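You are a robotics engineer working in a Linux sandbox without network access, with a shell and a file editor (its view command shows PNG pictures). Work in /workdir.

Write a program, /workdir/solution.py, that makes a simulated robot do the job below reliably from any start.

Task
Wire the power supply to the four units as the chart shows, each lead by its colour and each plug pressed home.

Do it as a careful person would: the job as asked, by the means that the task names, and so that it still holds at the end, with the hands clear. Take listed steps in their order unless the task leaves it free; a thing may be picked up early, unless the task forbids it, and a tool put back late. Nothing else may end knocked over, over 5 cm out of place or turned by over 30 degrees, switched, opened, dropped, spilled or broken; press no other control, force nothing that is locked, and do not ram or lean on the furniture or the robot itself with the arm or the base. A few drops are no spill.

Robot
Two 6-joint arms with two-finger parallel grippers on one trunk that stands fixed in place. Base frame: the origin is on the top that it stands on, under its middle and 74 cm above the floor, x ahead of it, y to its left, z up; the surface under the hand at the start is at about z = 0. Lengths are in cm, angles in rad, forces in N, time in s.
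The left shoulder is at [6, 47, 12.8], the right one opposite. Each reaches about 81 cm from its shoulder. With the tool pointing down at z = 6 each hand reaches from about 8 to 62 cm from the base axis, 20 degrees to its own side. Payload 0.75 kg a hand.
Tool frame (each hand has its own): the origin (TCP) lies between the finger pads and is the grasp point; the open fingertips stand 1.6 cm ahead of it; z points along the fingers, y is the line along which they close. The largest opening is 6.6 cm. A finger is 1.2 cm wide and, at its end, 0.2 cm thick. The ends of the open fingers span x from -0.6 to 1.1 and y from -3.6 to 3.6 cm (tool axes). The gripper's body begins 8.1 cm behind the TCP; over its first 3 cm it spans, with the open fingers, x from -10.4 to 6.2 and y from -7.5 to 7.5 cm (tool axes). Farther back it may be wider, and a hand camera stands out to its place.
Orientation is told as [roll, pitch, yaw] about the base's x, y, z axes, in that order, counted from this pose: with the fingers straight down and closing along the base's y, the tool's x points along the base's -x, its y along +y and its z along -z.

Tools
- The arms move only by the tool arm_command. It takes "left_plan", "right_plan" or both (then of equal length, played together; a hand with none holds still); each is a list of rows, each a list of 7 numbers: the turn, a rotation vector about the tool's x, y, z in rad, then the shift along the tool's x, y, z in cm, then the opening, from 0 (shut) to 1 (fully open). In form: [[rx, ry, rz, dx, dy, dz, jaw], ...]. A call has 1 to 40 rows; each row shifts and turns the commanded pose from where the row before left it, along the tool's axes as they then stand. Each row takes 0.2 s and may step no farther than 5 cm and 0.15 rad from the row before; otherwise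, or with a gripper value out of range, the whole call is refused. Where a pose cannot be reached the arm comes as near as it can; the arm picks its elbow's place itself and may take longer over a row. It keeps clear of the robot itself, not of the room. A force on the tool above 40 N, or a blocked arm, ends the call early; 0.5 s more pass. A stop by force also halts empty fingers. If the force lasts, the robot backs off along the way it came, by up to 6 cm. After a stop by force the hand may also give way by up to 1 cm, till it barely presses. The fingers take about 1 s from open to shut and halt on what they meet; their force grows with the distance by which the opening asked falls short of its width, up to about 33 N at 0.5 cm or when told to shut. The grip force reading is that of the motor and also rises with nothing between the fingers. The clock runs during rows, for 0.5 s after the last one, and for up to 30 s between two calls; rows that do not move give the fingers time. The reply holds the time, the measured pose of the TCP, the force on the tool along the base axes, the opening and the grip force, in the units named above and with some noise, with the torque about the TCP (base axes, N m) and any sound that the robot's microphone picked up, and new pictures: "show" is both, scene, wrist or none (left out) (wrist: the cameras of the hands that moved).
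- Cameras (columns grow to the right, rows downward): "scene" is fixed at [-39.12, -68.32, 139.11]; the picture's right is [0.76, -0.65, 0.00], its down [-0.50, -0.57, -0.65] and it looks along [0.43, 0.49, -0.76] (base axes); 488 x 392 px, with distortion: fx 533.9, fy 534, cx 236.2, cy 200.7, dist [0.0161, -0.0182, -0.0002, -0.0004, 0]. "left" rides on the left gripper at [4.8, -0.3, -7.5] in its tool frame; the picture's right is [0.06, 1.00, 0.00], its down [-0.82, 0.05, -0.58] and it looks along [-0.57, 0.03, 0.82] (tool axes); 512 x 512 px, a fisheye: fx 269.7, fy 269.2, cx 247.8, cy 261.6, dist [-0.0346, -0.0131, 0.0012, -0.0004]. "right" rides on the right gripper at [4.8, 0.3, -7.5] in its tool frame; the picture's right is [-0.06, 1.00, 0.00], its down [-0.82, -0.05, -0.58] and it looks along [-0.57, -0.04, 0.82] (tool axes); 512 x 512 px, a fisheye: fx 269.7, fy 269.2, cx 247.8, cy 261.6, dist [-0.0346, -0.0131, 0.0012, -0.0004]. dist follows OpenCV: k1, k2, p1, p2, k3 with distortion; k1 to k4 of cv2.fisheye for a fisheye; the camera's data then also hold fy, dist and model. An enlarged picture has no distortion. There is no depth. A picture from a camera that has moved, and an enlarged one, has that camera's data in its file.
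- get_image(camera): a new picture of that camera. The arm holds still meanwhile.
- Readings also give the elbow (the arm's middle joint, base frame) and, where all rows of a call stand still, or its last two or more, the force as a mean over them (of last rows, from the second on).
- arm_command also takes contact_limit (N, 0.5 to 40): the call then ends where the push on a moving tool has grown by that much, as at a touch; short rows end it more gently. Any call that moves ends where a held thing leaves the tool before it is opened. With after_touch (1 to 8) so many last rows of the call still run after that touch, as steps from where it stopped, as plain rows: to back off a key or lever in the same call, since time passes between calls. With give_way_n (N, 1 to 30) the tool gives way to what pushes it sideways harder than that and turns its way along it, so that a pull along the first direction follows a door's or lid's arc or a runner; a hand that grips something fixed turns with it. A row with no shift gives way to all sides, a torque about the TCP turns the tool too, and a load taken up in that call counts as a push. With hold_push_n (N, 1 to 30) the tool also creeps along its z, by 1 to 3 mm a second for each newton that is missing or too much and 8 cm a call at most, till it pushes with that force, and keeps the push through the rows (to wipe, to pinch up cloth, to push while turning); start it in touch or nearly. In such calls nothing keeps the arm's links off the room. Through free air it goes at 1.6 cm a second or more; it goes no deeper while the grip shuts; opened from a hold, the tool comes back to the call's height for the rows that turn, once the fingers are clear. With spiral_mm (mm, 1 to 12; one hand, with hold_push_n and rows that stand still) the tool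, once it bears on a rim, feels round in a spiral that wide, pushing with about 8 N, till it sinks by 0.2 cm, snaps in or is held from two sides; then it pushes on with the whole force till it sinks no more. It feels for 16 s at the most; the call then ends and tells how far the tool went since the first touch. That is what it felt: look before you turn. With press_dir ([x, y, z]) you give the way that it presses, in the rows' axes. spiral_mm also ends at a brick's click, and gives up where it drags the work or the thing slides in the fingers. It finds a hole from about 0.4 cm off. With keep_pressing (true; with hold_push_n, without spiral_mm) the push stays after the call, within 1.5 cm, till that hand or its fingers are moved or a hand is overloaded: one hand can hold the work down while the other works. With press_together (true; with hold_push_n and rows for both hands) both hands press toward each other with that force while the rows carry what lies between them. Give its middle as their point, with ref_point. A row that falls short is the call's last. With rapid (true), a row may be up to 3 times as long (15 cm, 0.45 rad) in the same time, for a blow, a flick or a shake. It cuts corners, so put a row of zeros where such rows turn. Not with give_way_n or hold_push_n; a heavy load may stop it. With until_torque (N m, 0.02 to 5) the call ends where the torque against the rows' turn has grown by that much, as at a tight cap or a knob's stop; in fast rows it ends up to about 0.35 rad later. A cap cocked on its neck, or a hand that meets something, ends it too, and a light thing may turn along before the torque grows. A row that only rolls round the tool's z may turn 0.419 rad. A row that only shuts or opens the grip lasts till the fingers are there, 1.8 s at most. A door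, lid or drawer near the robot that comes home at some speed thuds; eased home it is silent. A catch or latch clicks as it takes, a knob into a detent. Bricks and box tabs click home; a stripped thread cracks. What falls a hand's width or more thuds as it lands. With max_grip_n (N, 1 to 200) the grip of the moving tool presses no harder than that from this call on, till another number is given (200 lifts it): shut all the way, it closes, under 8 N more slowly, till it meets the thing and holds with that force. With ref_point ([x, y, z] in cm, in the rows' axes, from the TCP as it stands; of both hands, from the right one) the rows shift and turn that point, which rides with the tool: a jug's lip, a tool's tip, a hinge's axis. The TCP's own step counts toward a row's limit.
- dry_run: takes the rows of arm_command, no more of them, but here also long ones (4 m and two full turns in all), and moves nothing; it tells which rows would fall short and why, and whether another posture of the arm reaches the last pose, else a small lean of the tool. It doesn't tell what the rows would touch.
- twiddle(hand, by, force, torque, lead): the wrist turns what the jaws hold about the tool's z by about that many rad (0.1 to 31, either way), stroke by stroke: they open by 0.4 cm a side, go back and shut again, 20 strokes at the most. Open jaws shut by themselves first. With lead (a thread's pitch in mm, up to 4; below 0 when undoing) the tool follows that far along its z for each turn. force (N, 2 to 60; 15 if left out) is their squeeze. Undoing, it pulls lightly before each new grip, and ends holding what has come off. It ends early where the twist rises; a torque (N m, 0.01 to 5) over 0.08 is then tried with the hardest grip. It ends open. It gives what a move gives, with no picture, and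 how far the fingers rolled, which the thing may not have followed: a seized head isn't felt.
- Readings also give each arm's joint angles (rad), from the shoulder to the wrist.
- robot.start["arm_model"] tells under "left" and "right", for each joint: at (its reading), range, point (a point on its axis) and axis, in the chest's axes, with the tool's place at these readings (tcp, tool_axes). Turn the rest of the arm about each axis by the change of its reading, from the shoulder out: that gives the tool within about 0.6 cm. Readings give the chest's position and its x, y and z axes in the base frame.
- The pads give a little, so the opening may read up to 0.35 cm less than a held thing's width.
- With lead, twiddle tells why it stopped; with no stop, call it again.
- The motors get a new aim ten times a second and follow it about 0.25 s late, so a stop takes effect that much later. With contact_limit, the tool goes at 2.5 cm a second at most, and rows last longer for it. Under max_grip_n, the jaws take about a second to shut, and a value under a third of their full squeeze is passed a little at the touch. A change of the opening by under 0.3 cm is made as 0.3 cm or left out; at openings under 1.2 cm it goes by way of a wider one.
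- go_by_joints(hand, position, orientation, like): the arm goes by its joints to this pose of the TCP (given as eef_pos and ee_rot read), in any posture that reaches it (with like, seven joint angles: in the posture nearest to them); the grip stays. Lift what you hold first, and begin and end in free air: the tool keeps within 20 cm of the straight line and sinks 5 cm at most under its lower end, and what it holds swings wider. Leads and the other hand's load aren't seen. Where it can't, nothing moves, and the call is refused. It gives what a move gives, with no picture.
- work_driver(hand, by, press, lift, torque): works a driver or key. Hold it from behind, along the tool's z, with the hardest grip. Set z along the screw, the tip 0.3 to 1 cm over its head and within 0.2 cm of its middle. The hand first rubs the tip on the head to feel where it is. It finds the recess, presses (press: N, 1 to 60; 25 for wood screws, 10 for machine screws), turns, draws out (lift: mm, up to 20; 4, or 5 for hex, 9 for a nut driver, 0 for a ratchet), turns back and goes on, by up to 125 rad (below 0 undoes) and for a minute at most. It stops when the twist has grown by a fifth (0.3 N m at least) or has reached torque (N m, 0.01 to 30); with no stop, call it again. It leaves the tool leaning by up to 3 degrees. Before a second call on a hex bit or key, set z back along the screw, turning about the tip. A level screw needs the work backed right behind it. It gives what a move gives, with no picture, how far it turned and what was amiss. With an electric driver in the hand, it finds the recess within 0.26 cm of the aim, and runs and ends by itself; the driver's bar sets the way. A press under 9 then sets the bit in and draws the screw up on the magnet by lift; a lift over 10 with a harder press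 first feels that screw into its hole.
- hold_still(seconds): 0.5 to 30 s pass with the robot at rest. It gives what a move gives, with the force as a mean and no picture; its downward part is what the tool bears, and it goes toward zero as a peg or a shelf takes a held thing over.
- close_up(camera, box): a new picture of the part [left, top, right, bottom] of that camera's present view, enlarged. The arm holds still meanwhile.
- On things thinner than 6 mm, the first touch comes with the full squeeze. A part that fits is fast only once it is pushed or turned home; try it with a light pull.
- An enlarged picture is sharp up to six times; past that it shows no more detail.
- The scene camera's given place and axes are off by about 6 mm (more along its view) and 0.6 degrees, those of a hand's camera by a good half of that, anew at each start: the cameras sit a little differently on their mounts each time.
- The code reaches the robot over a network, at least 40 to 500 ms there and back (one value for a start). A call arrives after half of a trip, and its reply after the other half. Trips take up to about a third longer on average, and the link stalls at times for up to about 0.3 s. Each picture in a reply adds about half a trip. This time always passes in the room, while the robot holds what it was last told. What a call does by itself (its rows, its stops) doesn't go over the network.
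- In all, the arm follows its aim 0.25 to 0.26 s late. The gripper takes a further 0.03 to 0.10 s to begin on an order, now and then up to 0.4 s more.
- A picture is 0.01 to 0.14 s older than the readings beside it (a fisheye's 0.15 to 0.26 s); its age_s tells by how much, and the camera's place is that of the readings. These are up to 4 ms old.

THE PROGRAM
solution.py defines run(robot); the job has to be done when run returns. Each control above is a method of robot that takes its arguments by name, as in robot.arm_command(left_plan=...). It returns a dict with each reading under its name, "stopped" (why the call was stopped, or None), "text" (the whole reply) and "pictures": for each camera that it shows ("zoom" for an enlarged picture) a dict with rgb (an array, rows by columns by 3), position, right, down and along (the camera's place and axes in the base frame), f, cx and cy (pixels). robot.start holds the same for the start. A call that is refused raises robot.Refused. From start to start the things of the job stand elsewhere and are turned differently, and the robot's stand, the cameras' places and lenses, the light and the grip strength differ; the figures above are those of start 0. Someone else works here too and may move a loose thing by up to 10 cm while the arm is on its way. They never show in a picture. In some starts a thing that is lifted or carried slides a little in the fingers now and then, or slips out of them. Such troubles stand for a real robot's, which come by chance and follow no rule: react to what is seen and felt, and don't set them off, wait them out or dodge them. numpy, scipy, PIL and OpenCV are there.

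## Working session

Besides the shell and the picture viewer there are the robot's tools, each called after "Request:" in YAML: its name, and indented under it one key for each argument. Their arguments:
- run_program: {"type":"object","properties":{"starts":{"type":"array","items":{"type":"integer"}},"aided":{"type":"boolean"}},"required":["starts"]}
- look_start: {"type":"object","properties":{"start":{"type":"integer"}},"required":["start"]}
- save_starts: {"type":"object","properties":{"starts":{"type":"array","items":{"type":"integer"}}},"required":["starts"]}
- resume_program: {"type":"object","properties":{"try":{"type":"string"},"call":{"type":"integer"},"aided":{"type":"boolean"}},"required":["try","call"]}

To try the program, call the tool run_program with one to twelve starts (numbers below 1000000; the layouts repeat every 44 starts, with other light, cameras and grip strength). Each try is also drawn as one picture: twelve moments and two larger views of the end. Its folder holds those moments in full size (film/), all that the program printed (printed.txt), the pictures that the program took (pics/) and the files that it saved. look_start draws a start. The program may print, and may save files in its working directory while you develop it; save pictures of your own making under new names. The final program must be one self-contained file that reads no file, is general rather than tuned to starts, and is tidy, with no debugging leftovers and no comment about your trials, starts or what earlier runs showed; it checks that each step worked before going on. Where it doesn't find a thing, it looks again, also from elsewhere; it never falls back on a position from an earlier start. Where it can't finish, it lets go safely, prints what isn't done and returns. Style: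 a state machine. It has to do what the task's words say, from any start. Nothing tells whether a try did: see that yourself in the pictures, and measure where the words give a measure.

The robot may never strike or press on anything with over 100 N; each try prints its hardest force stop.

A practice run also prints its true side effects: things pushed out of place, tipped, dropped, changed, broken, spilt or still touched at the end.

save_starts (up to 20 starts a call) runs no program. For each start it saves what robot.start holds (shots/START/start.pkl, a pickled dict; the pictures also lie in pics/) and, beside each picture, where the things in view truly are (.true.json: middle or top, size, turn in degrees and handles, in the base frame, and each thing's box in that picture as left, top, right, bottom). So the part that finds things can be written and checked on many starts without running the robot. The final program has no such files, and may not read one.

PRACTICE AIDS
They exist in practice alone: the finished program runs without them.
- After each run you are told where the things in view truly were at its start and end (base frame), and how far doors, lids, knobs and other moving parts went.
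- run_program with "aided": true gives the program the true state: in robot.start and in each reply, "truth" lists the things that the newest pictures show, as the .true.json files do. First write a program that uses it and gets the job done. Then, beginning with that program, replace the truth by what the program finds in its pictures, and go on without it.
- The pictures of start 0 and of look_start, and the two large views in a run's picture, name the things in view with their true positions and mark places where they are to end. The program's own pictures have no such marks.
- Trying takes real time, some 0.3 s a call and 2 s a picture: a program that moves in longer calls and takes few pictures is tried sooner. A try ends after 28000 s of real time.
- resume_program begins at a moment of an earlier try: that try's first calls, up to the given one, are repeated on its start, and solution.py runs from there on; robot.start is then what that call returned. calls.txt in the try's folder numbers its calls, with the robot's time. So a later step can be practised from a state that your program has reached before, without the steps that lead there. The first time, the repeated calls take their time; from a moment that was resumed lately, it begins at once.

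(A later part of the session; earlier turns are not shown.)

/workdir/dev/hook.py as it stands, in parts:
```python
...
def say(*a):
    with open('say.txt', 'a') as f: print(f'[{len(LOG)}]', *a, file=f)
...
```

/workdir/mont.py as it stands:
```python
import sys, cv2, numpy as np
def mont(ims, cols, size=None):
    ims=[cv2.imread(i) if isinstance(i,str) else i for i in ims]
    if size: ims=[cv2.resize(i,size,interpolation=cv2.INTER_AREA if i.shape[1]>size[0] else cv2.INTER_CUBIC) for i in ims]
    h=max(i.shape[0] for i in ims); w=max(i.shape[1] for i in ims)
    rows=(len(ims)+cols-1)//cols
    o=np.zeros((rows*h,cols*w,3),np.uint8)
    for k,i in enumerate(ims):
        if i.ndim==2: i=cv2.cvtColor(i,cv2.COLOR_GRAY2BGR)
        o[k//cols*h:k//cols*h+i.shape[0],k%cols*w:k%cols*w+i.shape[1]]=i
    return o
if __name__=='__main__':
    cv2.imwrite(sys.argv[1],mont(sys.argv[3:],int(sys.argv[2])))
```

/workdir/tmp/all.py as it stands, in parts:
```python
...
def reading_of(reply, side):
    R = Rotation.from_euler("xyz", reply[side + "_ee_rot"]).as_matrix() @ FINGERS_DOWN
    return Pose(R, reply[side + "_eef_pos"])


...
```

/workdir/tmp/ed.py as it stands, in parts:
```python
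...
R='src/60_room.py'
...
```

Request:
run_program:
  starts: [1,2,5,7,8,11,12,13,14,17,18,19]
  aided: true

```text
start 1: the program ran to its end; ended at 756 s after 458 calls; force stops 0; side effects: none; picture: runs/027_start1/film.png
truly, at the start (base frame, cm): red lead middle [42.6, -5.3, 0.3]; red plug middle [33.7, -3.2, 0.7], turned 90.0 degrees; red plug middle [33.7, -7.4, 0.7], turned 90.0 degrees; blue lead middle [16.4, 31.6, 0.8]; blue plug middle [11.5, 31.3, 0.7], turned 63.0 degrees; blue plug middle [9.6, 27.6, 0.7], turned 63.0 degrees; yellow lead middle [29.1, 38.9, 0.3]; yellow plug middle [19.9, 39.0, 0.7], turned 103.0 degrees; yellow plug middle [20.9, 34.9, 0.7], turned 103.0 degrees; green lead middle [35.9, -22.0, 0.3]; green plug middle [28.5, -16.6, 0.7], turned 67.0 degrees; green plug middle [26.9, -20.4, 0.7], turned 67.0 degrees; machine base middle [31.2, 13.8, 2.3], turned -84.0 degrees; wiring chart middle [55.0, 17.6, 13.3], turned -76.0 degrees; new temperature probe middle [34.4, -31.6, 2.8], turned -84.0 degrees; probe holder middle [34.4, -31.6, 1.2], turned -84.0 degrees
truly, at the end (base frame, cm): red lead middle [34.5, 15.3, 11.2]; red plug middle [35.4, 24.2, 6.0], turned -31.0 degrees; red plug middle [27.4, 10.1, 6.0], turned 109.0 degrees; blue lead middle [31.1, 22.5, 9.0]; blue plug middle [26.0, 23.2, 6.0], turned 106.0 degrees; blue plug middle [36.0, 17.6, 6.0], turned 13.0 degrees; yellow lead middle [28.8, 8.8, 8.5]; yellow plug middle [28.0, 3.5, 6.0], turned -68.0 degrees; yellow plug middle [36.7, 11.0, 6.0], turned 24.0 degrees; green lead middle [32.4, 10.9, 11.2]; green plug middle [26.7, 16.6, 6.0], turned 80.0 degrees; green plug middle [37.4, 4.5, 6.0], turned 114.0 degrees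; head cover middle [34.4, -51.9, 6.7], turned -84.0 degrees; new temperature probe middle [34.4, -31.6, 2.8], turned -84.0 degrees; probe holder middle [34.4, -31.6, 1.2], turned -84.0 degrees; steamer head leaflet middle [66.2, -49.0, 13.3], turned -84.0 degrees

start 2: the program ran to its end; ended at 818 s after 482 calls; force stops 0; side effects: none; picture: runs/027_start2/film.png
truly, at the start (base frame, cm): red lead middle [29.2, 0.1, 0.3]; red plug middle [20.5, 2.8, 0.7], turned 86.0 degrees; red plug middle [20.2, -1.4, 0.7], turned 86.0 degrees; blue lead middle [29.8, 47.1, 0.3]; blue plug middle [21.0, 44.4, 0.7], turned 121.0 degrees; blue plug middle [23.2, 40.8, 0.7], turned 121.0 degrees; yellow lead middle [30.9, 31.7, 0.3]; yellow plug middle [21.8, 32.3, 0.7], turned 100.0 degrees; yellow plug middle [22.5, 28.2, 0.7], turned 100.0 degrees; green lead middle [32.4, -10.9, 0.3]; green plug middle [23.8, -7.6, 0.7], turned 83.0 degrees; green plug middle [23.3, -11.8, 0.7], turned 82.0 degrees; machine base middle [36.9, 12.3, 2.3], turned -92.0 degrees; wiring chart middle [61.5, 1.6, 13.3], turned -97.0 degrees; new temperature probe middle [33.9, -33.1, 2.8], turned -92.0 degrees; probe holder middle [33.9, -33.1, 1.2], turned -92.0 degrees
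truly, at the end (base frame, cm): red lead middle [35.5, 16.8, 7.8]; red plug middle [33.0, 9.2, 6.0], turned -153.0 degrees; red plug middle [43.0, 21.8, 6.0], turned 32.0 degrees; blue lead middle [37.9, 17.4, 14.1]; blue plug middle [42.7, 15.2, 6.0], turned -63.0 degrees; blue plug middle [33.7, 22.3, 6.0], turned 103.0 degrees; yellow lead middle [34.0, 6.3, 10.7]; yellow plug middle [32.7, 2.5, 6.0], turned -54.0 degrees; yellow plug middle [42.3, 8.6, 6.0], turned 1.0 degrees; green lead middle [39.7, 10.5, 11.0]; green plug middle [42.0, 2.1, 6.0], turned -147.0 degrees; green plug middle [33.3, 15.7, 6.0], turned 155.0 degrees; head cover middle [31.2, -53.3, 6.7], turned -92.0 degrees; new temperature probe middle [33.9, -33.1, 2.8], turned -92.0 degrees; probe holder middle [33.9, -33.1, 1.2], turned -92.0 degrees; steamer head leaflet middle [63.0, -54.6, 13.3], turned -92.0 degrees
RAISE_BASE: the base does not lift

start 5: the program ran to its end; ended at 1018 s after 704 calls; force stops 0; side effects: none; picture: runs/027_start5/film.png
truly, at the start (base frame, cm): red lead middle [25.1, -0.5, 0.3]; red plug middle [16.0, 0.1, 0.7], turned 100.0 degrees; red plug middle [16.7, -4.0, 0.7], turned 99.0 degrees; blue lead middle [32.4, 45.5, 0.3]; blue plug middle [23.3, 46.5, 0.7], turned 98.0 degrees; blue plug middle [23.9, 42.3, 0.7], turned 98.0 degrees; yellow lead middle [37.6, 33.2, 0.3]; yellow plug middle [28.8, 35.5, 0.7], turned 89.0 degrees; yellow plug middle [28.7, 31.3, 0.7], turned 89.0 degrees; green lead middle [38.9, -16.1, 0.3]; green plug middle [29.8, -15.2, 0.7], turned 98.0 degrees; green plug middle [30.3, -19.4, 0.7], turned 98.0 degrees; head cover middle [31.2, -52.1, 6.7], turned -89.0 degrees; new temperature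 probe middle [33.0, -31.9, 2.8], turned -89.0 degrees; probe holder middle [33.0, -31.9, 1.2], turned -89.0 degrees; steamer head leaflet middle [63.1, -52.0, 13.3], turned -89.0 degrees
truly, at the end (base frame, cm): red lead middle [31.6, 18.1, 11.0]; red plug middle [30.1, 10.6, 6.0], turned -59.0 degrees; red plug middle [39.6, 23.5, 6.0], turned 24.0 degrees; blue lead middle [32.4, 45.5, 0.3]; blue plug middle [23.3, 46.5, 0.7], turned 98.0 degrees; blue plug middle [23.9, 42.3, 0.7], turned 98.0 degrees; yellow lead middle [32.2, 7.8, 13.3]; yellow plug middle [29.9, 3.9, 6.0], turned -52.0 degrees; yellow plug middle [39.4, 10.3, 6.0], turned 5.0 degrees; green lead middle [38.9, -16.1, 0.3]; green plug middle [29.8, -15.2, 0.7], turned 98.0 degrees; green plug middle [30.3, -19.4, 0.7], turned 98.0 degrees; machine base middle [34.3, 13.8, 2.3], turned -91.0 degrees; wiring chart middle [57.4, 7.6, 13.3], turned -89.0 degrees; head cover middle [31.2, -52.1, 6.7], turned -89.0 degrees; new temperature probe middle [33.0, -31.9, 2.8], turned -89.0 degrees
RAISE_BASE: the base does not lift
RAISE_BASE: the base does not lift
RAISE_BASE: the base does not lift
RAISE_BASE: the base does not lift
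RAISE_BASE: the base does not lift
RAISE_BASE: the base does not lift
RAISE_BASE: the base does not lift
RAISE_BASE: the base does not lift

start 7: the program ran to its end; ended at 308 s after 201 calls; force stops 39, the hardest at 65 N; side effects: rack base is still touched; rack yellow c is still touched; rack yellow lead is still touched; picture: runs/027_start7/film.png
truly, at the start (base frame, cm): red lead middle [43.7, 1.3, 0.3]; red plug middle [35.5, 3.0, 0.7], turned 97.0 degrees; red plug middle [36.0, -1.1, 0.7], turned 97.0 degrees; blue lead middle [41.4, 50.6, 0.3]; blue plug middle [32.8, 53.7, 0.7], turned 83.0 degrees; blue plug middle [32.3, 49.6, 0.7], turned 83.0 degrees; yellow lead middle [21.6, 36.2, 0.3]; yellow plug middle [13.0, 33.7, 0.7], turned 114.0 degrees; yellow plug middle [14.7, 29.9, 0.7], turned 114.0 degrees; green lead middle [35.3, -12.0, 0.3]; green plug middle [26.6, -9.1, 0.7], turned 85.0 degrees; green plug middle [26.2, -13.2, 0.7], turned 85.0 degrees; head cover middle [27.6, -45.7, 6.7], turned -89.0 degrees; steamer head leaflet middle [59.5, -45.2, 13.3], turned -89.0 degrees; new temperature probe middle [29.1, -25.4, 2.8], turned -89.0 degrees; probe holder middle [29.1, -25.4, 1.2], turned -89.0 degrees
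truly, at the end (base frame, cm): red lead middle [43.7, 1.3, 0.3]; red plug middle [35.5, 3.0, 0.7], turned 97.0 degrees; red plug middle [36.0, -1.1, 0.7], turned 97.0 degrees; blue lead middle [41.4, 50.6, 0.3]; yellow lead middle [15.6, 22.4, 8.1]; yellow plug middle [13.1, 23.5, 6.2], turned -113.0 degrees; yellow plug middle [14.5, 20.8, 6.0], turned -68.0 degrees; green lead middle [35.3, -12.0, 0.3]; green plug middle [26.6, -9.1, 0.7], turned 85.0 degrees; green plug middle [26.2, -13.2, 0.7], turned 85.0 degrees; machine base middle [23.3, 26.9, 2.3], turned -122.0 degrees; head cover middle [27.6, -45.7, 6.7], turned -89.0 degrees; new temperature probe middle [29.1, -25.4, 2.8], turned -89.0 degrees; probe holder middle [29.1, -25.4, 1.2], turned -89.0 degrees; steamer head leaflet middle [59.5, -45.2, 13.3], turned -89.0 degrees; scrap tray middle [21.7, -66.7, 1.1], turned -89.0 degrees
RELAY: the left arm has no free way
CARRY: the left arm fell short
RELAY: the left arm was stopped
RELAY: the left arm was stopped
RECOVER: the left arm was stopped
RECOVER: the left arm was stopped
RECOVER: the left arm was stopped
RECOVER: the left arm was stopped
RECOVER: the left arm was stopped
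RECOVER: the left arm was stopped
RECOVER: the left arm was stopped
RECOVER: the left arm was stopped
RECOVER: the left arm was stopped
RECOVER: the left arm was stopped
RECOVER: the left arm was stopped
RECOVER: the left arm was stopped
RECOVER: the left arm was stopped
RECOVER: the left arm was stopped
RECOVER: the left arm was stopped
RECOVER: the left arm was stopped
RECOVER: the left arm was stopped
RECOVER: the left arm was stopped
RECOVER: the left arm was stopped
RECOVER: the left arm was stopped
RECOVER: the left arm was stopped
RECOVER: the left arm was stopped
RECOVER: the left arm was stopped
RECOVER: the left arm was stopped
RECOVER: the left arm was stopped
RECOVER: the left arm was stopped
RECOVER: the left arm was stopped
RECOVER: the left arm was stopped
RECOVER: the left arm was stopped
RECOVER: the left arm was stopped
RECOVER: the left arm was stopped
RECOVER: the left arm was stopped
RECOVER: the left arm was stopped
RECOVER: the left arm was stopped
RECOVER: the left arm was stopped
RECOVER: the left arm was stopped
Not done: socket A has no plug that is seen to be home.
Not done: socket B has no plug that is seen to be home.
Not done: socket C has no plug that is seen to be home.
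Not done: socket D has no plug that is seen to be home.
Not done: socket PUMP has no plug that is seen to be home.
Not done: socket BRUSH has no plug that is seen to be home.
Not done: socket LAMP has no plug that is seen to be home.
FINISH: the left arm was stopped

start 8: the program ran to its end; ended at 882 s after 558 calls; force stops 0; side effects: none; picture: runs/027_start8/film.png
truly, at the start (base frame, cm): red lead middle [18.8, -7.0, 0.3]; red plug middle [10.2, -4.1, 0.7], turned 84.0 degrees; red plug middle [9.8, -8.2, 0.7], turned 84.0 degrees; blue lead middle [36.5, 41.9, 0.3]; blue plug middle [29.3, 45.6, 0.7], turned 59.0 degrees; blue plug middle [27.1, 42.1, 0.7], turned 59.0 degrees; yellow lead middle [17.3, 25.0, 0.3]; yellow plug middle [9.2, 29.4, 0.7], turned 75.0 degrees; yellow plug middle [8.2, 25.3, 0.7], turned 75.0 degrees; green lead middle [27.3, -14.0, 0.3]; green plug middle [18.4, -11.6, 0.7], turned 88.0 degrees; green plug middle [18.3, -15.8, 0.7], turned 88.0 degrees; machine base middle [25.7, 13.4, 2.3], turned -84.0 degrees; wiring chart middle [50.2, 20.5, 13.3], turned -78.0 degrees; new temperature probe middle [29.2, -32.0, 2.8], turned -84.0 degrees; probe holder middle [29.2, -32.0, 1.2], turned -84.0 degrees
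truly, at the end (base frame, cm): red lead middle [28.3, 14.3, 9.8]; red plug middle [21.7, 9.8, 6.0], turned 36.0 degrees; red plug middle [29.7, 23.8, 6.0], turned 72.0 degrees; blue lead middle [26.8, 22.4, 9.0]; blue plug middle [30.4, 17.3, 6.0], turned 133.0 degrees; blue plug middle [20.4, 22.9, 6.0], turned 94.0 degrees; yellow lead middle [25.8, 5.4, 8.0]; yellow plug middle [31.1, 10.7, 6.0], turned -119.0 degrees; yellow plug middle [22.4, 3.2, 6.0], turned -38.0 degrees; green lead middle [27.0, 8.8, 9.0]; green plug middle [21.0, 16.3, 6.0], turned 11.0 degrees; green plug middle [31.7, 4.2, 6.0], turned 115.0 degrees; head cover middle [29.4, -52.3, 6.7], turned -84.0 degrees; new temperature probe middle [29.2, -32.0, 2.8], turned -84.0 degrees; probe holder middle [29.2, -32.0, 1.2], turned -84.0 degrees; steamer head leaflet middle [61.2, -49.1, 13.3], turned -84.0 degrees
PICK: the blue plug keeps moving away
PINCH_CORD: the fingers did not close on the red cord alone
PLAN_TUG: the red lead is out of the hands' reach

start 11: the program ran to its end; ended at 851 s after 703 calls; force stops 0; side effects: none; picture: runs/027_start11/film.png
truly, at the start (base frame, cm): red lead middle [29.3, -11.0, 0.3]; red plug middle [20.7, -8.0, 0.7], turned 84.0 degrees; red plug middle [20.2, -12.2, 0.7], turned 84.0 degrees; blue lead middle [19.0, 32.3, 0.3]; blue plug middle [9.9, 31.6, 0.7], turned 108.0 degrees; blue plug middle [11.1, 27.6, 0.7], turned 108.0 degrees; yellow lead middle [44.5, 26.6, 0.3]; yellow plug middle [36.2, 29.4, 0.7], turned 77.0 degrees; yellow plug middle [35.2, 25.3, 0.7], turned 77.0 degrees; green lead middle [35.7, -24.5, 0.3]; green plug middle [27.4, -20.6, 0.7], turned 78.0 degrees; green plug middle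 [26.5, -24.7, 0.7], turned 78.0 degrees; machine base middle [29.4, 8.3, 2.3], turned -92.0 degrees; wiring chart middle [55.3, 3.1, 13.3], turned -92.0 degrees; new temperature probe middle [26.7, -37.1, 2.8], turned -92.0 degrees; probe holder middle [26.7, -37.1, 1.2], turned -92.0 degrees
truly, at the end (base frame, cm): red lead middle [34.3, 23.1, 3.6]; red plug middle [23.4, 29.7, 0.6], turned 52.0 degrees; red plug middle [34.8, 18.0, 6.0], turned 60.0 degrees; blue lead middle [31.1, 14.2, 7.8]; blue plug middle [34.6, 11.4, 6.0], turned -104.0 degrees; blue plug middle [25.4, 18.3, 6.0], turned 81.0 degrees; yellow lead middle [25.9, 3.6, 9.6]; yellow plug middle [24.8, -1.5, 6.0], turned -73.0 degrees; yellow plug middle [34.3, 4.8, 6.1], turned 6.0 degrees; green lead middle [32.4, 7.5, 10.2]; green plug middle [25.2, 11.7, 6.0], turned 75.0 degrees; green plug middle [34.2, -1.8, 6.0], turned -150.0 degrees; head cover middle [24.1, -57.2, 6.7], turned -92.0 degrees; new temperature probe middle [26.7, -37.1, 2.8], turned -92.0 degrees; machine base middle [29.3, 8.3, 2.3], turned -92.0 degrees; probe holder middle [26.7, -37.1, 1.2], turned -92.0 degrees
PICK: the blue plug is not where it was
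PICK: the blue plug keeps moving away

start 12: the program ran to its end; ended at 619 s after 495 calls; force stops 1, the hardest at 47 N; side effects: none; picture: runs/027_start12/film.png
truly, at the start (base frame, cm): red lead middle [22.5, -4.2, 0.3]; red plug middle [14.5, 0.2, 0.7], turned 74.0 degrees; red plug middle [13.3, -3.9, 0.7], turned 74.0 degrees; blue lead middle [44.1, 44.2, 0.3]; blue plug middle [35.7, 47.8, 0.7], turned 80.0 degrees; blue plug middle [35.0, 43.7, 0.7], turned 80.0 degrees; yellow lead middle [31.4, 37.9, 0.3]; yellow plug middle [22.3, 37.9, 0.7], turned 103.0 degrees; yellow plug middle [23.2, 33.9, 0.7], turned 103.0 degrees; green lead middle [39.4, -16.0, 0.3]; green plug middle [32.8, -14.4, 0.7], turned 78.0 degrees; green plug middle [31.9, -18.5, 0.7], turned 78.0 degrees; machine base middle [30.0, 14.6, 2.3], turned -90.0 degrees; wiring chart middle [52.6, 4.1, 13.3], turned -92.0 degrees; new temperature probe middle [28.3, -30.9, 2.8], turned -90.0 degrees; probe holder middle [28.3, -30.9, 1.2], turned -90.0 degrees
truly, at the end (base frame, cm): red lead middle [32.3, 17.9, 12.8]; red plug middle [35.2, 24.4, 6.0], turned 49.0 degrees; red plug middle [25.9, 11.4, 6.0], turned -172.0 degrees; blue lead middle [31.8, 23.3, 7.9]; blue plug middle [25.8, 24.5, 6.0], turned 98.0 degrees; blue plug middle [35.2, 17.9, 6.0], turned 26.0 degrees; yellow lead middle [27.2, 9.7, 7.4]; yellow plug middle [25.8, 4.7, 6.0], turned -71.0 degrees; yellow plug middle [35.1, 11.3, 6.0], turned 3.0 degrees; green lead middle [29.2, 9.2, 7.4]; green plug middle [25.8, 17.8, 6.0], turned -152.0 degrees; green plug middle [35.1, 4.7, 6.0], turned -151.0 degrees; head cover middle [26.2, -51.1, 6.7], turned -90.0 degrees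; new temperature probe middle [28.3, -30.9, 2.8], turned -90.0 degrees; probe holder middle [28.3, -30.9, 1.2], turned -90.0 degrees; steamer head leaflet middle [58.1, -51.5, 13.3], turned -90.0 degrees
INSERT: the green plug has turned too far in the fingers
PRESS: the left arm was stopped

start 13: the program ran to its end; ended at 1160 s after 708 calls; force stops 3, the hardest at 40 N; side effects: rack green brush is still touched; picture: runs/027_start13/film.png
truly, at the start (base frame, cm): red lead middle [41.5, -7.6, 0.3]; red plug middle [32.6, -9.6, 0.7], turned 116.0 degrees; red plug middle [34.4, -13.4, 0.7], turned 116.0 degrees; blue lead middle [51.9, 36.5, 0.3]; blue plug middle [42.8, 36.2, 0.7], turned 106.0 degrees; blue plug middle [43.9, 32.1, 0.7], turned 106.0 degrees; yellow lead middle [37.9, 25.7, 0.3]; yellow plug middle [32.3, 33.0, 0.7], turned 51.0 degrees; yellow plug middle [29.7, 29.7, 0.7], turned 51.0 degrees; green lead middle [38.5, -26.4, 0.3]; green plug middle [30.8, -21.4, 0.7], turned 70.0 degrees; green plug middle [29.3, -25.3, 0.7], turned 70.0 degrees; machine base middle [38.7, 7.4, 2.3], turned -96.0 degrees; wiring chart middle [62.5, -1.1, 13.3], turned -100.0 degrees; new temperature probe middle [32.4, -37.6, 2.8], turned -96.0 degrees; probe holder middle [32.4, -37.6, 1.2], turned -96.0 degrees
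truly, at the end (base frame, cm): red lead middle [41.4, -7.7, 0.3]; red plug middle [32.7, -9.4, 0.7], turned 114.0 degrees; red plug middle [33.1, -11.0, 0.7], turned 100.0 degrees; blue lead middle [41.1, 16.4, 8.0]; blue plug middle [35.4, 18.4, 6.0], turned 83.0 degrees; blue plug middle [43.6, 10.4, 6.0], turned 15.0 degrees; yellow lead middle [41.3, 0.5, 7.6]; yellow plug middle [32.3, -1.1, 6.0], turned -29.0 degrees; yellow plug middle [42.5, 3.9, 6.0], turned -143.0 degrees; green lead middle [33.0, -8.4, 6.6]; green plug middle [41.4, -2.7, 6.0], turned -160.0 degrees; green plug middle [33.2, -19.4, 3.6], turned 23.0 degrees; new temperature probe middle [32.4, -37.6, 2.8], turned -96.0 degrees; probe holder middle [32.4, -37.6, 1.2], turned -96.0 degrees; machine base middle [37.9, 8.0, 2.3], turned -99.0 degrees; wiring chart middle [62.5, -1.1, 13.3], turned -100.0 degrees
RAISE_BASE: the left arm was stopped
RAISE_BASE: the base does not lift
LOWER_BASE: the left arm was stopped
RAISE_BASE: the base does not lift
LOWER_BASE: the left arm was stopped
CHECK_CORD: the red plug is not where it was
CHECK_CORD: the red plug is not where it was
CHECK_CORD: the red plug is not where it was
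CHECK_CORD: the red plug is not where it was
CHECK_CORD: the red plug is not where it was
CHECK_CORD: the red plug is not where it was
CHECK_CORD: the red plug is not where it was
CHECK_CORD: the red plug is not where it was
PICK: the fingers meet something beside the green plug
PICK: the green plug lies too close to something
PICK: the green plug lies too close to something

start 14: the program ran to its end; ended at 865 s after 491 calls; force stops 0; side effects: none; picture: runs/027_start14/film.png
truly, at the start (base frame, cm): red lead middle [27.4, -6.2, 0.3]; red plug middle [18.3, -4.8, 0.7], turned 94.0 degrees; red plug middle [18.7, -9.0, 0.7], turned 94.0 degrees; blue lead middle [48.5, 40.0, 0.3]; blue plug middle [40.3, 44.0, 0.7], turned 78.0 degrees; blue plug middle [39.4, 39.9, 0.7], turned 78.0 degrees; yellow lead middle [24.5, 15.2, 0.3]; yellow plug middle [17.6, 21.3, 0.7], turned 62.0 degrees; yellow plug middle [15.7, 17.6, 0.7], turned 62.0 degrees; green lead middle [20.6, -12.1, 0.3]; green plug middle [11.7, -9.2, 0.7], turned 90.0 degrees; green plug middle [11.8, -13.3, 0.7], turned 90.0 degrees; machine base middle [33.8, 9.7, 2.3], turned -96.0 degrees; wiring chart middle [60.5, -0.1, 13.3], turned -94.0 degrees; new temperature probe middle [27.8, -35.4, 2.8], turned -96.0 degrees; probe holder middle [27.8, -35.4, 1.2], turned -96.0 degrees
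truly, at the end (base frame, cm): red lead middle [34.5, 15.4, 11.1]; red plug middle [29.3, 6.9, 6.0], turned 15.0 degrees; red plug middle [39.9, 19.1, 6.0], turned 21.0 degrees; blue lead middle [37.0, 17.0, 13.5]; blue plug middle [39.3, 12.5, 6.0], turned -28.0 degrees; blue plug middle [30.6, 20.0, 6.0], turned 93.0 degrees; yellow lead middle [32.0, 6.5, 8.9]; yellow plug middle [28.6, 0.3, 6.0], turned -40.0 degrees; yellow plug middle [38.6, 5.9, 6.0], turned -20.0 degrees; green lead middle [36.7, 8.0, 10.8]; green plug middle [29.9, 13.4, 6.0], turned 117.0 degrees; green plug middle [38.0, -0.6, 6.0], turned -143.0 degrees; head cover middle [23.8, -55.3, 6.7], turned -96.0 degrees; new temperature probe middle [27.8, -35.4, 2.8], turned -96.0 degrees; probe holder middle [27.8, -35.4, 1.2], turned -96.0 degrees; steamer head leaflet middle [55.5, -58.8, 13.3], turned -96.0 degrees
PICK: the green plug is not where it was
CARRY: the red plug cannot be seated as it is held

start 17: the program ran to its end; ended at 768 s after 544 calls; force stops 0; side effects: none; picture: runs/027_start17/film.png
truly, at the start (base frame, cm): red lead middle [25.1, -1.3, 0.3]; red plug middle [18.1, 4.8, 0.7], turned 90.0 degrees; red plug middle [18.1, 0.6, 0.7], turned 90.0 degrees; blue lead middle [30.8, 46.7, 0.3]; blue plug middle [21.8, 45.0, 0.7], turned 115.0 degrees; blue plug middle [23.6, 41.2, 0.7], turned 115.0 degrees; yellow lead middle [25.4, 21.4, 0.3]; yellow plug middle [16.4, 23.1, 0.7], turned 93.0 degrees; yellow plug middle [16.6, 19.0, 0.7], turned 93.0 degrees; green lead middle [27.2, -17.8, 0.3]; green plug middle [20.6, -11.4, 0.7], turned 59.0 degrees; green plug middle [18.5, -15.0, 0.7], turned 59.0 degrees; machine base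 middle [34.0, 12.7, 2.3], turned -91.0 degrees; wiring chart middle [58.4, 4.4, 13.3], turned -81.0 degrees; new temperature probe middle [31.9, -32.7, 2.8], turned -91.0 degrees; probe holder middle [31.9, -32.7, 1.2], turned -91.0 degrees
truly, at the end (base frame, cm): red lead middle [34.3, 17.4, 9.6]; red plug middle [29.8, 9.6, 6.0], turned 20.0 degrees; red plug middle [39.3, 22.7, 6.0], turned 34.0 degrees; blue lead middle [33.4, 16.1, 11.8]; blue plug middle [39.2, 16.1, 6.0], turned -62.0 degrees; blue plug middle [29.9, 22.8, 6.0], turned 98.0 degrees; yellow lead middle [35.8, 4.7, 10.7]; yellow plug middle [39.1, 9.4, 6.0], turned -96.0 degrees; yellow plug middle [29.7, 3.0, 6.0], turned -69.0 degrees; green lead middle [36.1, 10.5, 12.2]; green plug middle [39.0, 2.9, 6.0], turned 109.0 degrees; green plug middle [29.9, 16.2, 6.0], turned 165.0 degrees; head cover middle [29.6, -52.9, 6.7], turned -91.0 degrees; new temperature probe middle [31.9, -32.7, 2.8], turned -91.0 degrees; probe holder middle [31.9, -32.7, 1.2], turned -91.0 degrees; steamer head leaflet middle [61.5, -53.6, 13.3], turned -91.0 degrees
RAISE_BASE: the base does not lift
CARRY: the yellow plug cannot be seated as it is held

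start 18: the program ran to its end; ended at 1001 s after 664 calls; force stops 0; side effects: none; picture: runs/027_start18/film.png
truly, at the start (base frame, cm): red lead middle [38.3, -7.0, 0.3]; red plug middle [29.3, -8.2, 0.7], turned 110.0 degrees; red plug middle [30.7, -12.1, 0.7], turned 110.0 degrees; blue lead middle [35.8, 36.4, 0.3]; blue plug middle [26.6, 36.3, 0.7], turned 104.0 degrees; blue plug middle [27.7, 32.3, 0.7], turned 104.0 degrees; yellow lead middle [20.8, 28.5, 0.3]; yellow plug middle [12.1, 31.1, 0.7], turned 87.0 degrees; yellow plug middle [11.9, 26.9, 0.7], turned 87.0 degrees; green lead middle [20.7, -4.4, 0.3]; green plug middle [12.0, -7.6, 0.7], turned 125.0 degrees; green plug middle [14.5, -11.0, 0.7], turned 125.0 degrees; machine base middle [27.4, 11.8, 2.3], turned -88.0 degrees; wiring chart middle [53.6, 5.3, 13.3], turned -84.0 degrees; new temperature probe middle [27.3, -33.7, 2.8], turned -88.0 degrees; probe holder middle [27.3, -33.7, 1.2], turned -88.0 degrees
truly, at the end (base frame, cm): red lead middle [29.5, 15.0, 11.8]; red plug middle [23.4, 8.4, 6.0], turned 137.0 degrees; red plug middle [32.4, 21.9, 6.0], turned -42.0 degrees; blue lead middle [28.0, 17.7, 7.8]; blue plug middle [23.0, 21.6, 6.0], turned 98.0 degrees; blue plug middle [32.5, 15.3, 6.0], turned 119.0 degrees; yellow lead middle [25.2, 6.4, 7.6]; yellow plug middle [23.5, 1.8, 6.0], turned -28.0 degrees; yellow plug middle [32.7, 8.7, 6.0], turned 30.0 degrees; green lead middle [30.7, 10.5, 11.0]; green plug middle [23.1, 15.0, 6.0], turned 58.0 degrees; green plug middle [32.9, 2.1, 6.0], turned -138.0 degrees; head cover middle [25.9, -54.0, 6.7], turned -88.0 degrees; new temperature probe middle [27.3, -33.7, 2.8],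 turned -88.0 degrees; probe holder middle [27.3, -33.7, 1.2], turned -88.0 degrees; steamer head leaflet middle [57.8, -53.3, 13.3], turned -88.0 degrees
RAISE_BASE: the base does not lift
RAISE_BASE: the base does not lift
PICK: the yellow plug keeps moving away
PICK: the blue plug is not where it was
PICK: the left arm was stopped
PICK: the left arm was stopped

start 19: the program ran to its end; ended at 985 s after 704 calls; force stops 0; side effects: rack red lamp is still touched; picture: runs/027_start19/film.png
truly, at the start (base frame, cm): red lead middle [26.9, 2.1, 0.3]; red plug middle [19.6, 7.6, 0.7], turned 66.0 degrees; red plug middle [17.9, 3.7, 0.7], turned 66.0 degrees; blue lead middle [27.2, 36.7, 0.3]; blue plug middle [20.2, 42.6, 0.7], turned 63.0 degrees; blue plug middle [18.3, 38.9, 0.7], turned 63.0 degrees; yellow lead middle [24.3, 26.3, 0.3]; yellow plug middle [16.4, 24.8, 0.7], turned 95.0 degrees; yellow plug middle [16.8, 20.7, 0.7], turned 95.0 degrees; green lead middle [40.5, -17.4, 0.3]; green plug middle [32.1, -13.8, 0.7], turned 80.0 degrees; green plug middle [31.4, -17.9, 0.7], turned 80.0 degrees; machine base middle [36.8, 13.5, 2.3], turned -88.0 degrees; wiring chart middle [62.8, 8.9, 13.3], turned -92.0 degrees; new temperature probe middle [37.2, -32.0, 2.8], turned -88.0 degrees; probe holder middle [37.2, -32.0, 1.2], turned -88.0 degrees
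truly, at the end (base frame, cm): red lead middle [26.2, 1.3, 1.0]; red plug middle [19.6, 7.7, 0.7], turned 62.0 degrees; red plug middle [17.1, 3.3, 2.6], turned 60.0 degrees; blue lead middle [27.2, 36.7, 0.3]; blue plug middle [20.2, 42.6, 0.7], turned 63.0 degrees; blue plug middle [18.3, 38.9, 0.7], turned 63.0 degrees; yellow lead middle [24.3, 26.3, 0.3]; yellow plug middle [16.4, 24.8, 0.7], turned 95.0 degrees; yellow plug middle [16.8, 20.7, 0.7], turned 95.0 degrees; green lead middle [40.5, -17.4, 0.3]; green plug middle [32.1, -13.8, 0.7], turned 80.0 degrees; green plug middle [31.4, -17.9, 0.7], turned 80.0 degrees; machine base middle [38.3, 13.7, 2.5], turned -93.0 degrees; new temperature probe middle [37.2, -32.0, 2.8], turned -88.0 degrees; probe holder middle [37.2, -32.0, 1.2], turned -88.0 degrees
RAISE_BASE: the base does not lift
RAISE_BASE: the base does not lift
RAISE_BASE: the base does not lift
RAISE_BASE: the base does not lift
RAISE_BASE: the base does not lift
RAISE_BASE: the base does not lift
RAISE_BASE: the base does not lift
RAISE_BASE: the base does not lift
RAISE_BASE: the base does not lift
RAISE_BASE: the base does not lift
RAISE_BASE: the base does not lift
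```

```bash
cd /workdir; cat > dev/raise.py <<'EOF'
exec(open('/workdir/dev/load.py').read())
import re
for f in sys.argv[2:]:
    first,d=pickle.load(open(f'/workdir/runs/{f}/log.pkl','rb')); n=0; on=False
    for l in open(f'/workdir/runs/{f}/say.txt'):
        m=re.match(r'\[(\d+)\] +(.*)',l)
        if not m: continue
        if 'LIFT' in m[2]: side=m[2].split('LIFT ')[1].split()[0]; lift=m[2].split('LIFT ')[1]
        if m[2].startswith('== raise_base'): on=True
        if on and m[2].startswith('grip'): a=int(m[1])
        if on and ('SETBACK' in m[2] or m[2].startswith('raised')):
            on=False; n+=1
            if n>int(sys.argv[1]): break
            p0=np.array(d[a-1][2][side+'_eef_pos']); print(f,a,lift,reading_of(d[a-1][2],side).R[:,2],m[2][:50])
            print('   ',' | '.join(f"{d[i-1][2][side+'_eef_pos'][2]-p0[2]:.2f} {np.round(d[i-1][2][side+'_contact_force']).astype(int)} {d[i-1][2][side+'_opening']:.1f}" for i in range(a,int(m[1])+1)))
EOF
python dev/raise.py 3 027_start2 027_start5 027_start13 027_start17 027_start18 027_start19 027_start8 | sed 's/  */ /g'
```

```text
027_start2 62 left [-9.9 -7.9 5. ] [ 0.03 0.01 -1. ] !! SETBACK raise_base the base does not lift []
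 0.00 [ 0 -1 4] 5.6 | 0.00 [-5 4 -4] 5.6 | 0.00 [ 0 0 -6] 5.6 | 0.00 [ 1 -2 -6] 5.6 | 0.01 [ -6 5 -14] 5.6 | 0.01 [ -3 3 -15] 5.6 | 0.01 [ -4 4 -17] 5.6 | 0.01 [ -4 4 -20] 5.6 | 0.02 [ -2 2 -19] 5.6 | 0.03 [ -3 3 -20] 5.6 | 0.09 [ -4 2 -22] 5.6 | 0.09 [ -4 4 -24] 5.6 | 0.13 [ -5 5 -24] 5.6 | 0.31 [ -2 3 -23] 5.6 | 0.65 [ -4 4 -26] 5.6 | 1.17 [ -4 4 -25] 5.6
027_start2 118 left [-9.9 -7.9 5. ] [ 0.03 0.01 -1. ] raised [0.82 0.18 1.62] [-1.0, 2.1, -24.9] 5.59
 0.00 [-4 4 0] 5.6 | 0.01 [ -5 5 -14] 5.6 | 0.01 [ -5 4 -13] 5.6 | 0.01 [ -4 3 -14] 5.6 | 0.05 [ -4 4 -14] 5.6 | 0.05 [ -6 7 -18] 5.6 | 0.08 [ -5 5 -18] 5.6 | 0.13 [ -6 5 -19] 5.6 | 0.21 [ -3 5 -20] 5.6 | 0.45 [ -7 9 -20] 5.6 | 0.72 [ -5 8 -22] 5.6 | 1.04 [ -6 8 -21] 5.6 | 1.37 [ -3 5 -25] 5.6 | 1.62 [ -1 2 -25] 5.6
027_start5 62 left [-9.9 -7.9 5. ] [-0.03 0. -1. ] !! SETBACK raise_base the base does not lift []
 0.00 [0 3 5] 5.6 | 0.00 [ 0 2 -4] 5.6 | 0.00 [-3 5 -9] 5.6 | 0.00 [-1 3 -8] 5.6 | 0.00 [ -4 5 -10] 5.6 | 0.00 [ -3 4 -12] 5.6 | 0.00 [ 1 0 -14] 5.6 | 0.00 [ -2 3 -16] 5.6 | 0.00 [ 3 -2 -18] 5.6 | 0.05 [ -1 3 -21] 5.6 | 0.05 [ 0 1 -22] 5.6 | 0.08 [ -4 6 -23] 5.6 | 0.10 [ -1 1 -23] 5.6 | 0.11 [ 1 0 -24] 5.6 | 0.13 [ -3 4 -27] 5.6 | 0.26 [ -4 5 -26] 5.6
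027_start5 118 left [-9.9 -7.9 5. ] [-0.03 0. -1. ] !! SETBACK raise_base the base does not lift []
 0.00 [-2 1 6] 5.6 | 0.00 [ 1 -4 -4] 5.6 | 0.00 [ 0 -2 -5] 5.6 | 0.00 [ 0 1 -10] 5.6 | 0.01 [ -3 4 -18] 5.6 | 0.01 [ 0 -1 -15] 5.6 | 0.01 [ -5 3 -18] 5.6 | 0.01 [ -2 2 -19] 5.6 | 0.04 [ -2 0 -18] 5.6 | 0.04 [ -3 1 -20] 5.6 | 0.04 [ 0 1 -22] 5.6 | 0.13 [ -3 3 -24] 5.6 | 0.13 [ -4 3 -25] 5.6 | 0.14 [ -1 2 -24] 5.6 | 0.16 [ -4 5 -27] 5.6 | 0.63 [ -5 5 -26] 5.6
027_start5 174 left [-9.9 -7.9 5. ] [-0.02 -0. -1. ] !! SETBACK raise_base the base does not lift []
 0.00 [-2 2 2] 5.6 | 0.00 [-1 1 -8] 5.6 | 0.00 [ -4 4 -11] 5.6 | 0.00 [ -1 0 -12] 5.6 | 0.00 [ -2 2 -17] 5.6 | 0.00 [ -4 4 -16] 5.6 | 0.00 [ 2 -2 -18] 5.6 | 0.00 [ -2 1 -20] 5.6 | 0.00 [ -1 2 -23] 5.6 | 0.07 [ -4 4 -22] 5.6 | 0.07 [ -1 2 -23] 5.6 | 0.10 [ -1 1 -22] 5.6 | 0.11 [ -2 3 -26] 5.6 | 0.11 [ -1 1 -26] 5.6 | 0.16 [ -3 4 -27] 5.6 | 0.58 [ -2 3 -27] 5.6
027_start13 71 left [ 9.9 -2.44 4.94] [ 0.39 -0.02 -0.92] !! SETBACK raise_base the left arm was stopped ['s
 0.00 [0 0 4] 5.6 | 0.00 [-2 4 -8] 5.6 | 0.00 [ -5 11 -11] 5.6 | 0.08 [ -8 22 -18] 5.6 | 0.03 [ 1 -5 -14] 5.6 | 0.11 [ -4 8 -17] 5.6 | 0.22 [ 1 -1 -17] 5.6 | 0.25 [ 2 -7 -22] 5.6 | 0.24 [ 4 -10 -24] 5.6 | 0.21 [ 4 -11 -28] 5.6 | 0.35 [ 4 -11 -29] 5.6 | 0.51 [ 6 -18 -30] 5.6 | 0.61 [ 9 -23 -31] 5.6 | 0.54 [ 1 -2 2] 5.6
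027_start13 133 left [ 9.9 -2.44 4.94] [ 0.39 -0.02 -0.92] !! SETBACK raise_base the base does not lift ['sto
 0.00 [-5 13 0] 5.6 | -0.01 [-1 3 -7] 5.6 | -0.01 [-3 2 -9] 5.6 | 0.03 [ -6 14 -15] 5.6 | 0.07 [ -4 9 -16] 5.6 | 0.22 [ -8 19 -20] 5.6 | 0.27 [ -6 11 -23] 5.6 | 0.35 [ -2 3 -25] 5.6 | 0.53 [ -1 2 -27] 5.6 | 0.55 [ 3 -8 -28] 5.6 | 0.66 [ 1 -6 -28] 5.6 | 0.69 [ 4 -14 -32] 5.6 | 0.80 [ 7 -17 -32] 5.6
027_start13 192 left [ 9.9 -2.44 4.94] [ 0.39 -0.03 -0.92] !! SETBACK raise_base the base does not lift ['sto
 0.00 [-3 8 1] 5.6 | 0.00 [ -6 15 -13] 5.6 | 0.00 [ -7 17 -15] 5.6 | 0.11 [-10 24 -17] 5.6 | 0.12 [ -8 17 -18] 5.6 | 0.26 [ -7 19 -20] 5.6 | 0.35 [ -6 15 -22] 5.6 | 0.40 [ -2 4 -25] 5.6 | 0.65 [ 0 3 -26] 5.6 | 0.70 [ 3 -3 -28] 5.6 | 0.84 [ 2 -5 -29] 5.6 | 1.02 [ 4 -8 -30] 5.6 | 1.02 [ 6 -15 -31] 5.6 | 1.28 [ 7 -16 -33] 5.7
027_start17 61 right [ 9.9 -8.24 4.94] [ 0.34 -0.03 -0.94] raised [-0.04 0.49 1.63] [-4.8, -6.2, -24.1] 5.6
 0.00 [-1 1 8] 5.6 | -0.01 [-2 -8 -7] 5.6 | -0.01 [ -2 -6 -10] 5.6 | 0.00 [ -3 -13 -15] 5.6 | 0.00 [ -2 -9 -18] 5.6 | 0.00 [ -4 -14 -19] 5.6 | 0.01 [ -3 -12 -21] 5.6 | 0.08 [ -2 -10 -21] 5.6 | 0.08 [ -3 -7 -22] 5.6 | 0.24 [ -4 -10 -23] 5.6 | 0.53 [ -4 -8 -23] 5.6 | 0.89 [ -5 -7 -24] 5.6 | 1.29 [ -5 -6 -23] 5.6 | 1.63 [ -5 -6 -24] 5.6
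027_start17 163 left [-9.9 -7.9 5. ] [ 0. -0.01 -1. ] !! SETBACK raise_base the base does not lift []
 0.00 [ 1 -1 5] 5.6 | 0.00 [-1 1 -7] 5.6 | 0.01 [ 2 -3 -5] 5.6 | 0.01 [-1 0 -9] 5.6 | 0.01 [ -3 6 -14] 5.6 | 0.01 [ -1 0 -14] 5.6 | 0.02 [ -4 4 -17] 5.6 | 0.03 [ -5 6 -20] 5.6 | 0.04 [ -2 2 -20] 5.6 | 0.04 [ -5 5 -23] 5.6 | 0.06 [ -3 4 -22] 5.6 | 0.13 [ -4 7 -24] 5.6 | 0.14 [ -4 5 -24] 5.6 | 0.14 [ -3 5 -26] 5.6 | 0.16 [ -3 4 -25] 5.6 | 0.61 [ -4 5 -28] 5.6
027_start18 72 left [-9.9 -7.9 5. ] [ 0.01 -0.02 -1. ] !! SETBACK raise_base the base does not lift []
 0.00 [0 1 5] 5.6 | 0.01 [ 0 -1 -6] 5.6 | 0.01 [ 2 -2 -10] 5.6 | 0.01 [ 0 5 -13] 5.6 | 0.02 [ 1 0 -16] 5.6 | 0.02 [ -2 8 -19] 5.6 | 0.02 [ -1 3 -20] 5.6 | 0.03 [ -3 7 -22] 5.6 | 0.03 [ -4 5 -21] 5.6 | 0.04 [ -2 3 -21] 5.6 | 0.12 [ -6 9 -22] 5.6 | 0.17 [ -5 9 -24] 5.6 | 0.31 [ -1 1 -27] 5.6 | 0.83 [ -2 1 -28] 5.6 | 1.37 [ -2 1 -27] 5.6 | 1.69 [ -4 2 -27] 5.6
027_start18 128 left [-9.9 -7.9 5. ] [ 0.01 -0.02 -1. ] !! SETBACK raise_base the base does not lift []
 0.00 [ 1 -2 11] 5.6 | 0.01 [ 1 -2 -2] 5.6 | 0.01 [ 1 -2 -2] 5.6 | 0.01 [-2 3 -8] 5.6 | 0.01 [ 1 -1 -13] 5.6 | 0.01 [ 3 -4 -12] 5.6 | 0.01 [ 0 -1 -15] 5.6 | 0.02 [ 1 -4 -16] 5.6 | 0.01 [ -1 2 -18] 5.6 | 0.02 [ 2 -4 -17] 5.6 | 0.02 [ 2 -6 -21] 5.6 | 0.02 [ 0 0 -23] 5.6 | 0.05 [ 1 -2 -25] 5.6 | 0.09 [ -1 -2 -27] 5.6 | 0.12 [ -1 0 -26] 5.6 | 0.20 [ 0 0 -26] 5.6
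027_start19 71 left [-9.9 -7.9 5. ] [-0.01 -0. -1. ] !! SETBACK raise_base the base does not lift []
 0.00 [0 0 7] 5.6 | 0.00 [-2 4 -4] 5.6 | 0.00 [ 2 -2 -4] 5.6 | 0.01 [ -4 6 -16] 5.6 | 0.01 [ -1 1 -14] 5.6 | 0.01 [ -5 4 -19] 5.6 | 0.01 [ -3 4 -19] 5.6 | 0.03 [ -1 2 -19] 5.6 | 0.03 [ -3 4 -22] 5.6 | 0.07 [ 0 1 -20] 5.6 | 0.07 [ -3 3 -25] 5.6 | 0.11 [ -3 3 -25] 5.6 | 0.16 [ 1 1 -21] 5.6 | 0.42 [ -3 4 -28] 5.6 | 0.89 [ -4 3 -26] 5.6 | 1.30 [ -3 5 -26] 5.6
027_start19 130 left [-9.9 -7.9 5. ] [-0.01 0. -1. ] !! SETBACK raise_base the base does not lift []
 0.00 [-2 1 3] 5.6 | 0.00 [-2 2 -6] 5.6 | 0.00 [ 1 -2 -8] 5.6 | 0.00 [ -3 3 -14] 5.6 | 0.00 [ -1 2 -13] 5.6 | 0.01 [ -2 1 -18] 5.6 | 0.01 [ -2 2 -20] 5.6 | 0.06 [ -1 1 -18] 5.6 | 0.06 [ -3 2 -22] 5.6 | 0.08 [ -4 4 -23] 5.6 | 0.20 [ -4 4 -20] 5.6 | 0.26 [ 1 -1 -27] 5.6 | 0.71 [ -1 2 -27] 5.6 | 1.16 [ -2 1 -27] 5.6 | 1.57 [ -3 4 -26] 5.6 | 1.78 [ -2 4 -26] 5.6
027_start19 189 left [-9.9 -7.9 5. ] [-0.01 0. -1. ] !! SETBACK raise_base the base does not lift []
 0.00 [ 1 -2 9] 5.6 | 0.00 [ 6 -6 -4] 5.6 | 0.00 [ 4 -4 -6] 5.6 | -0.01 [ 3 -4 -8] 5.6 | -0.01 [ 1 -2 -9] 5.6 | 0.00 [ 1 -1 -11] 5.6 | 0.00 [ -1 1 -16] 5.6 | 0.00 [ 4 -5 -16] 5.6 | 0.00 [ 2 -2 -17] 5.6 | 0.00 [ -1 1 -22] 5.6 | 0.00 [ 2 -2 -23] 5.6 | 0.02 [ 0 0 -27] 5.6 | 0.03 [ 0 0 -27] 5.6 | 0.08 [ -2 1 -25] 5.6 | 0.16 [ -4 5 -27] 5.6 | 0.57 [ -3 3 -27] 5.6
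027_start8 59 right [ 9.9 -7.9 5. ] [-0.02 -0.02 -1. ] raised [-0.1 0.44 1.86] [-3.4, -10.2, -21.7] 5.
 0.00 [ -4 -17 3] 5.6 | 0.00 [ -4 -14 -8] 5.6 | 0.00 [ -3 -11 -9] 5.6 | 0.00 [ -3 -8 -11] 5.6 | 0.00 [ -4 -14 -14] 5.6 | 0.00 [ -1 -10 -15] 5.6 | 0.00 [ -2 -8 -19] 5.6 | 0.02 [ -2 -13 -20] 5.6 | 0.09 [ -4 -12 -21] 5.6 | 0.18 [ 1 1 -20] 5.6 | 0.47 [ -3 -8 -23] 5.6 | 0.89 [ -3 -6 -22] 5.6 | 1.28 [ -3 -6 -24] 5.6 | 1.86 [ -3 -10 -22] 5.6
```

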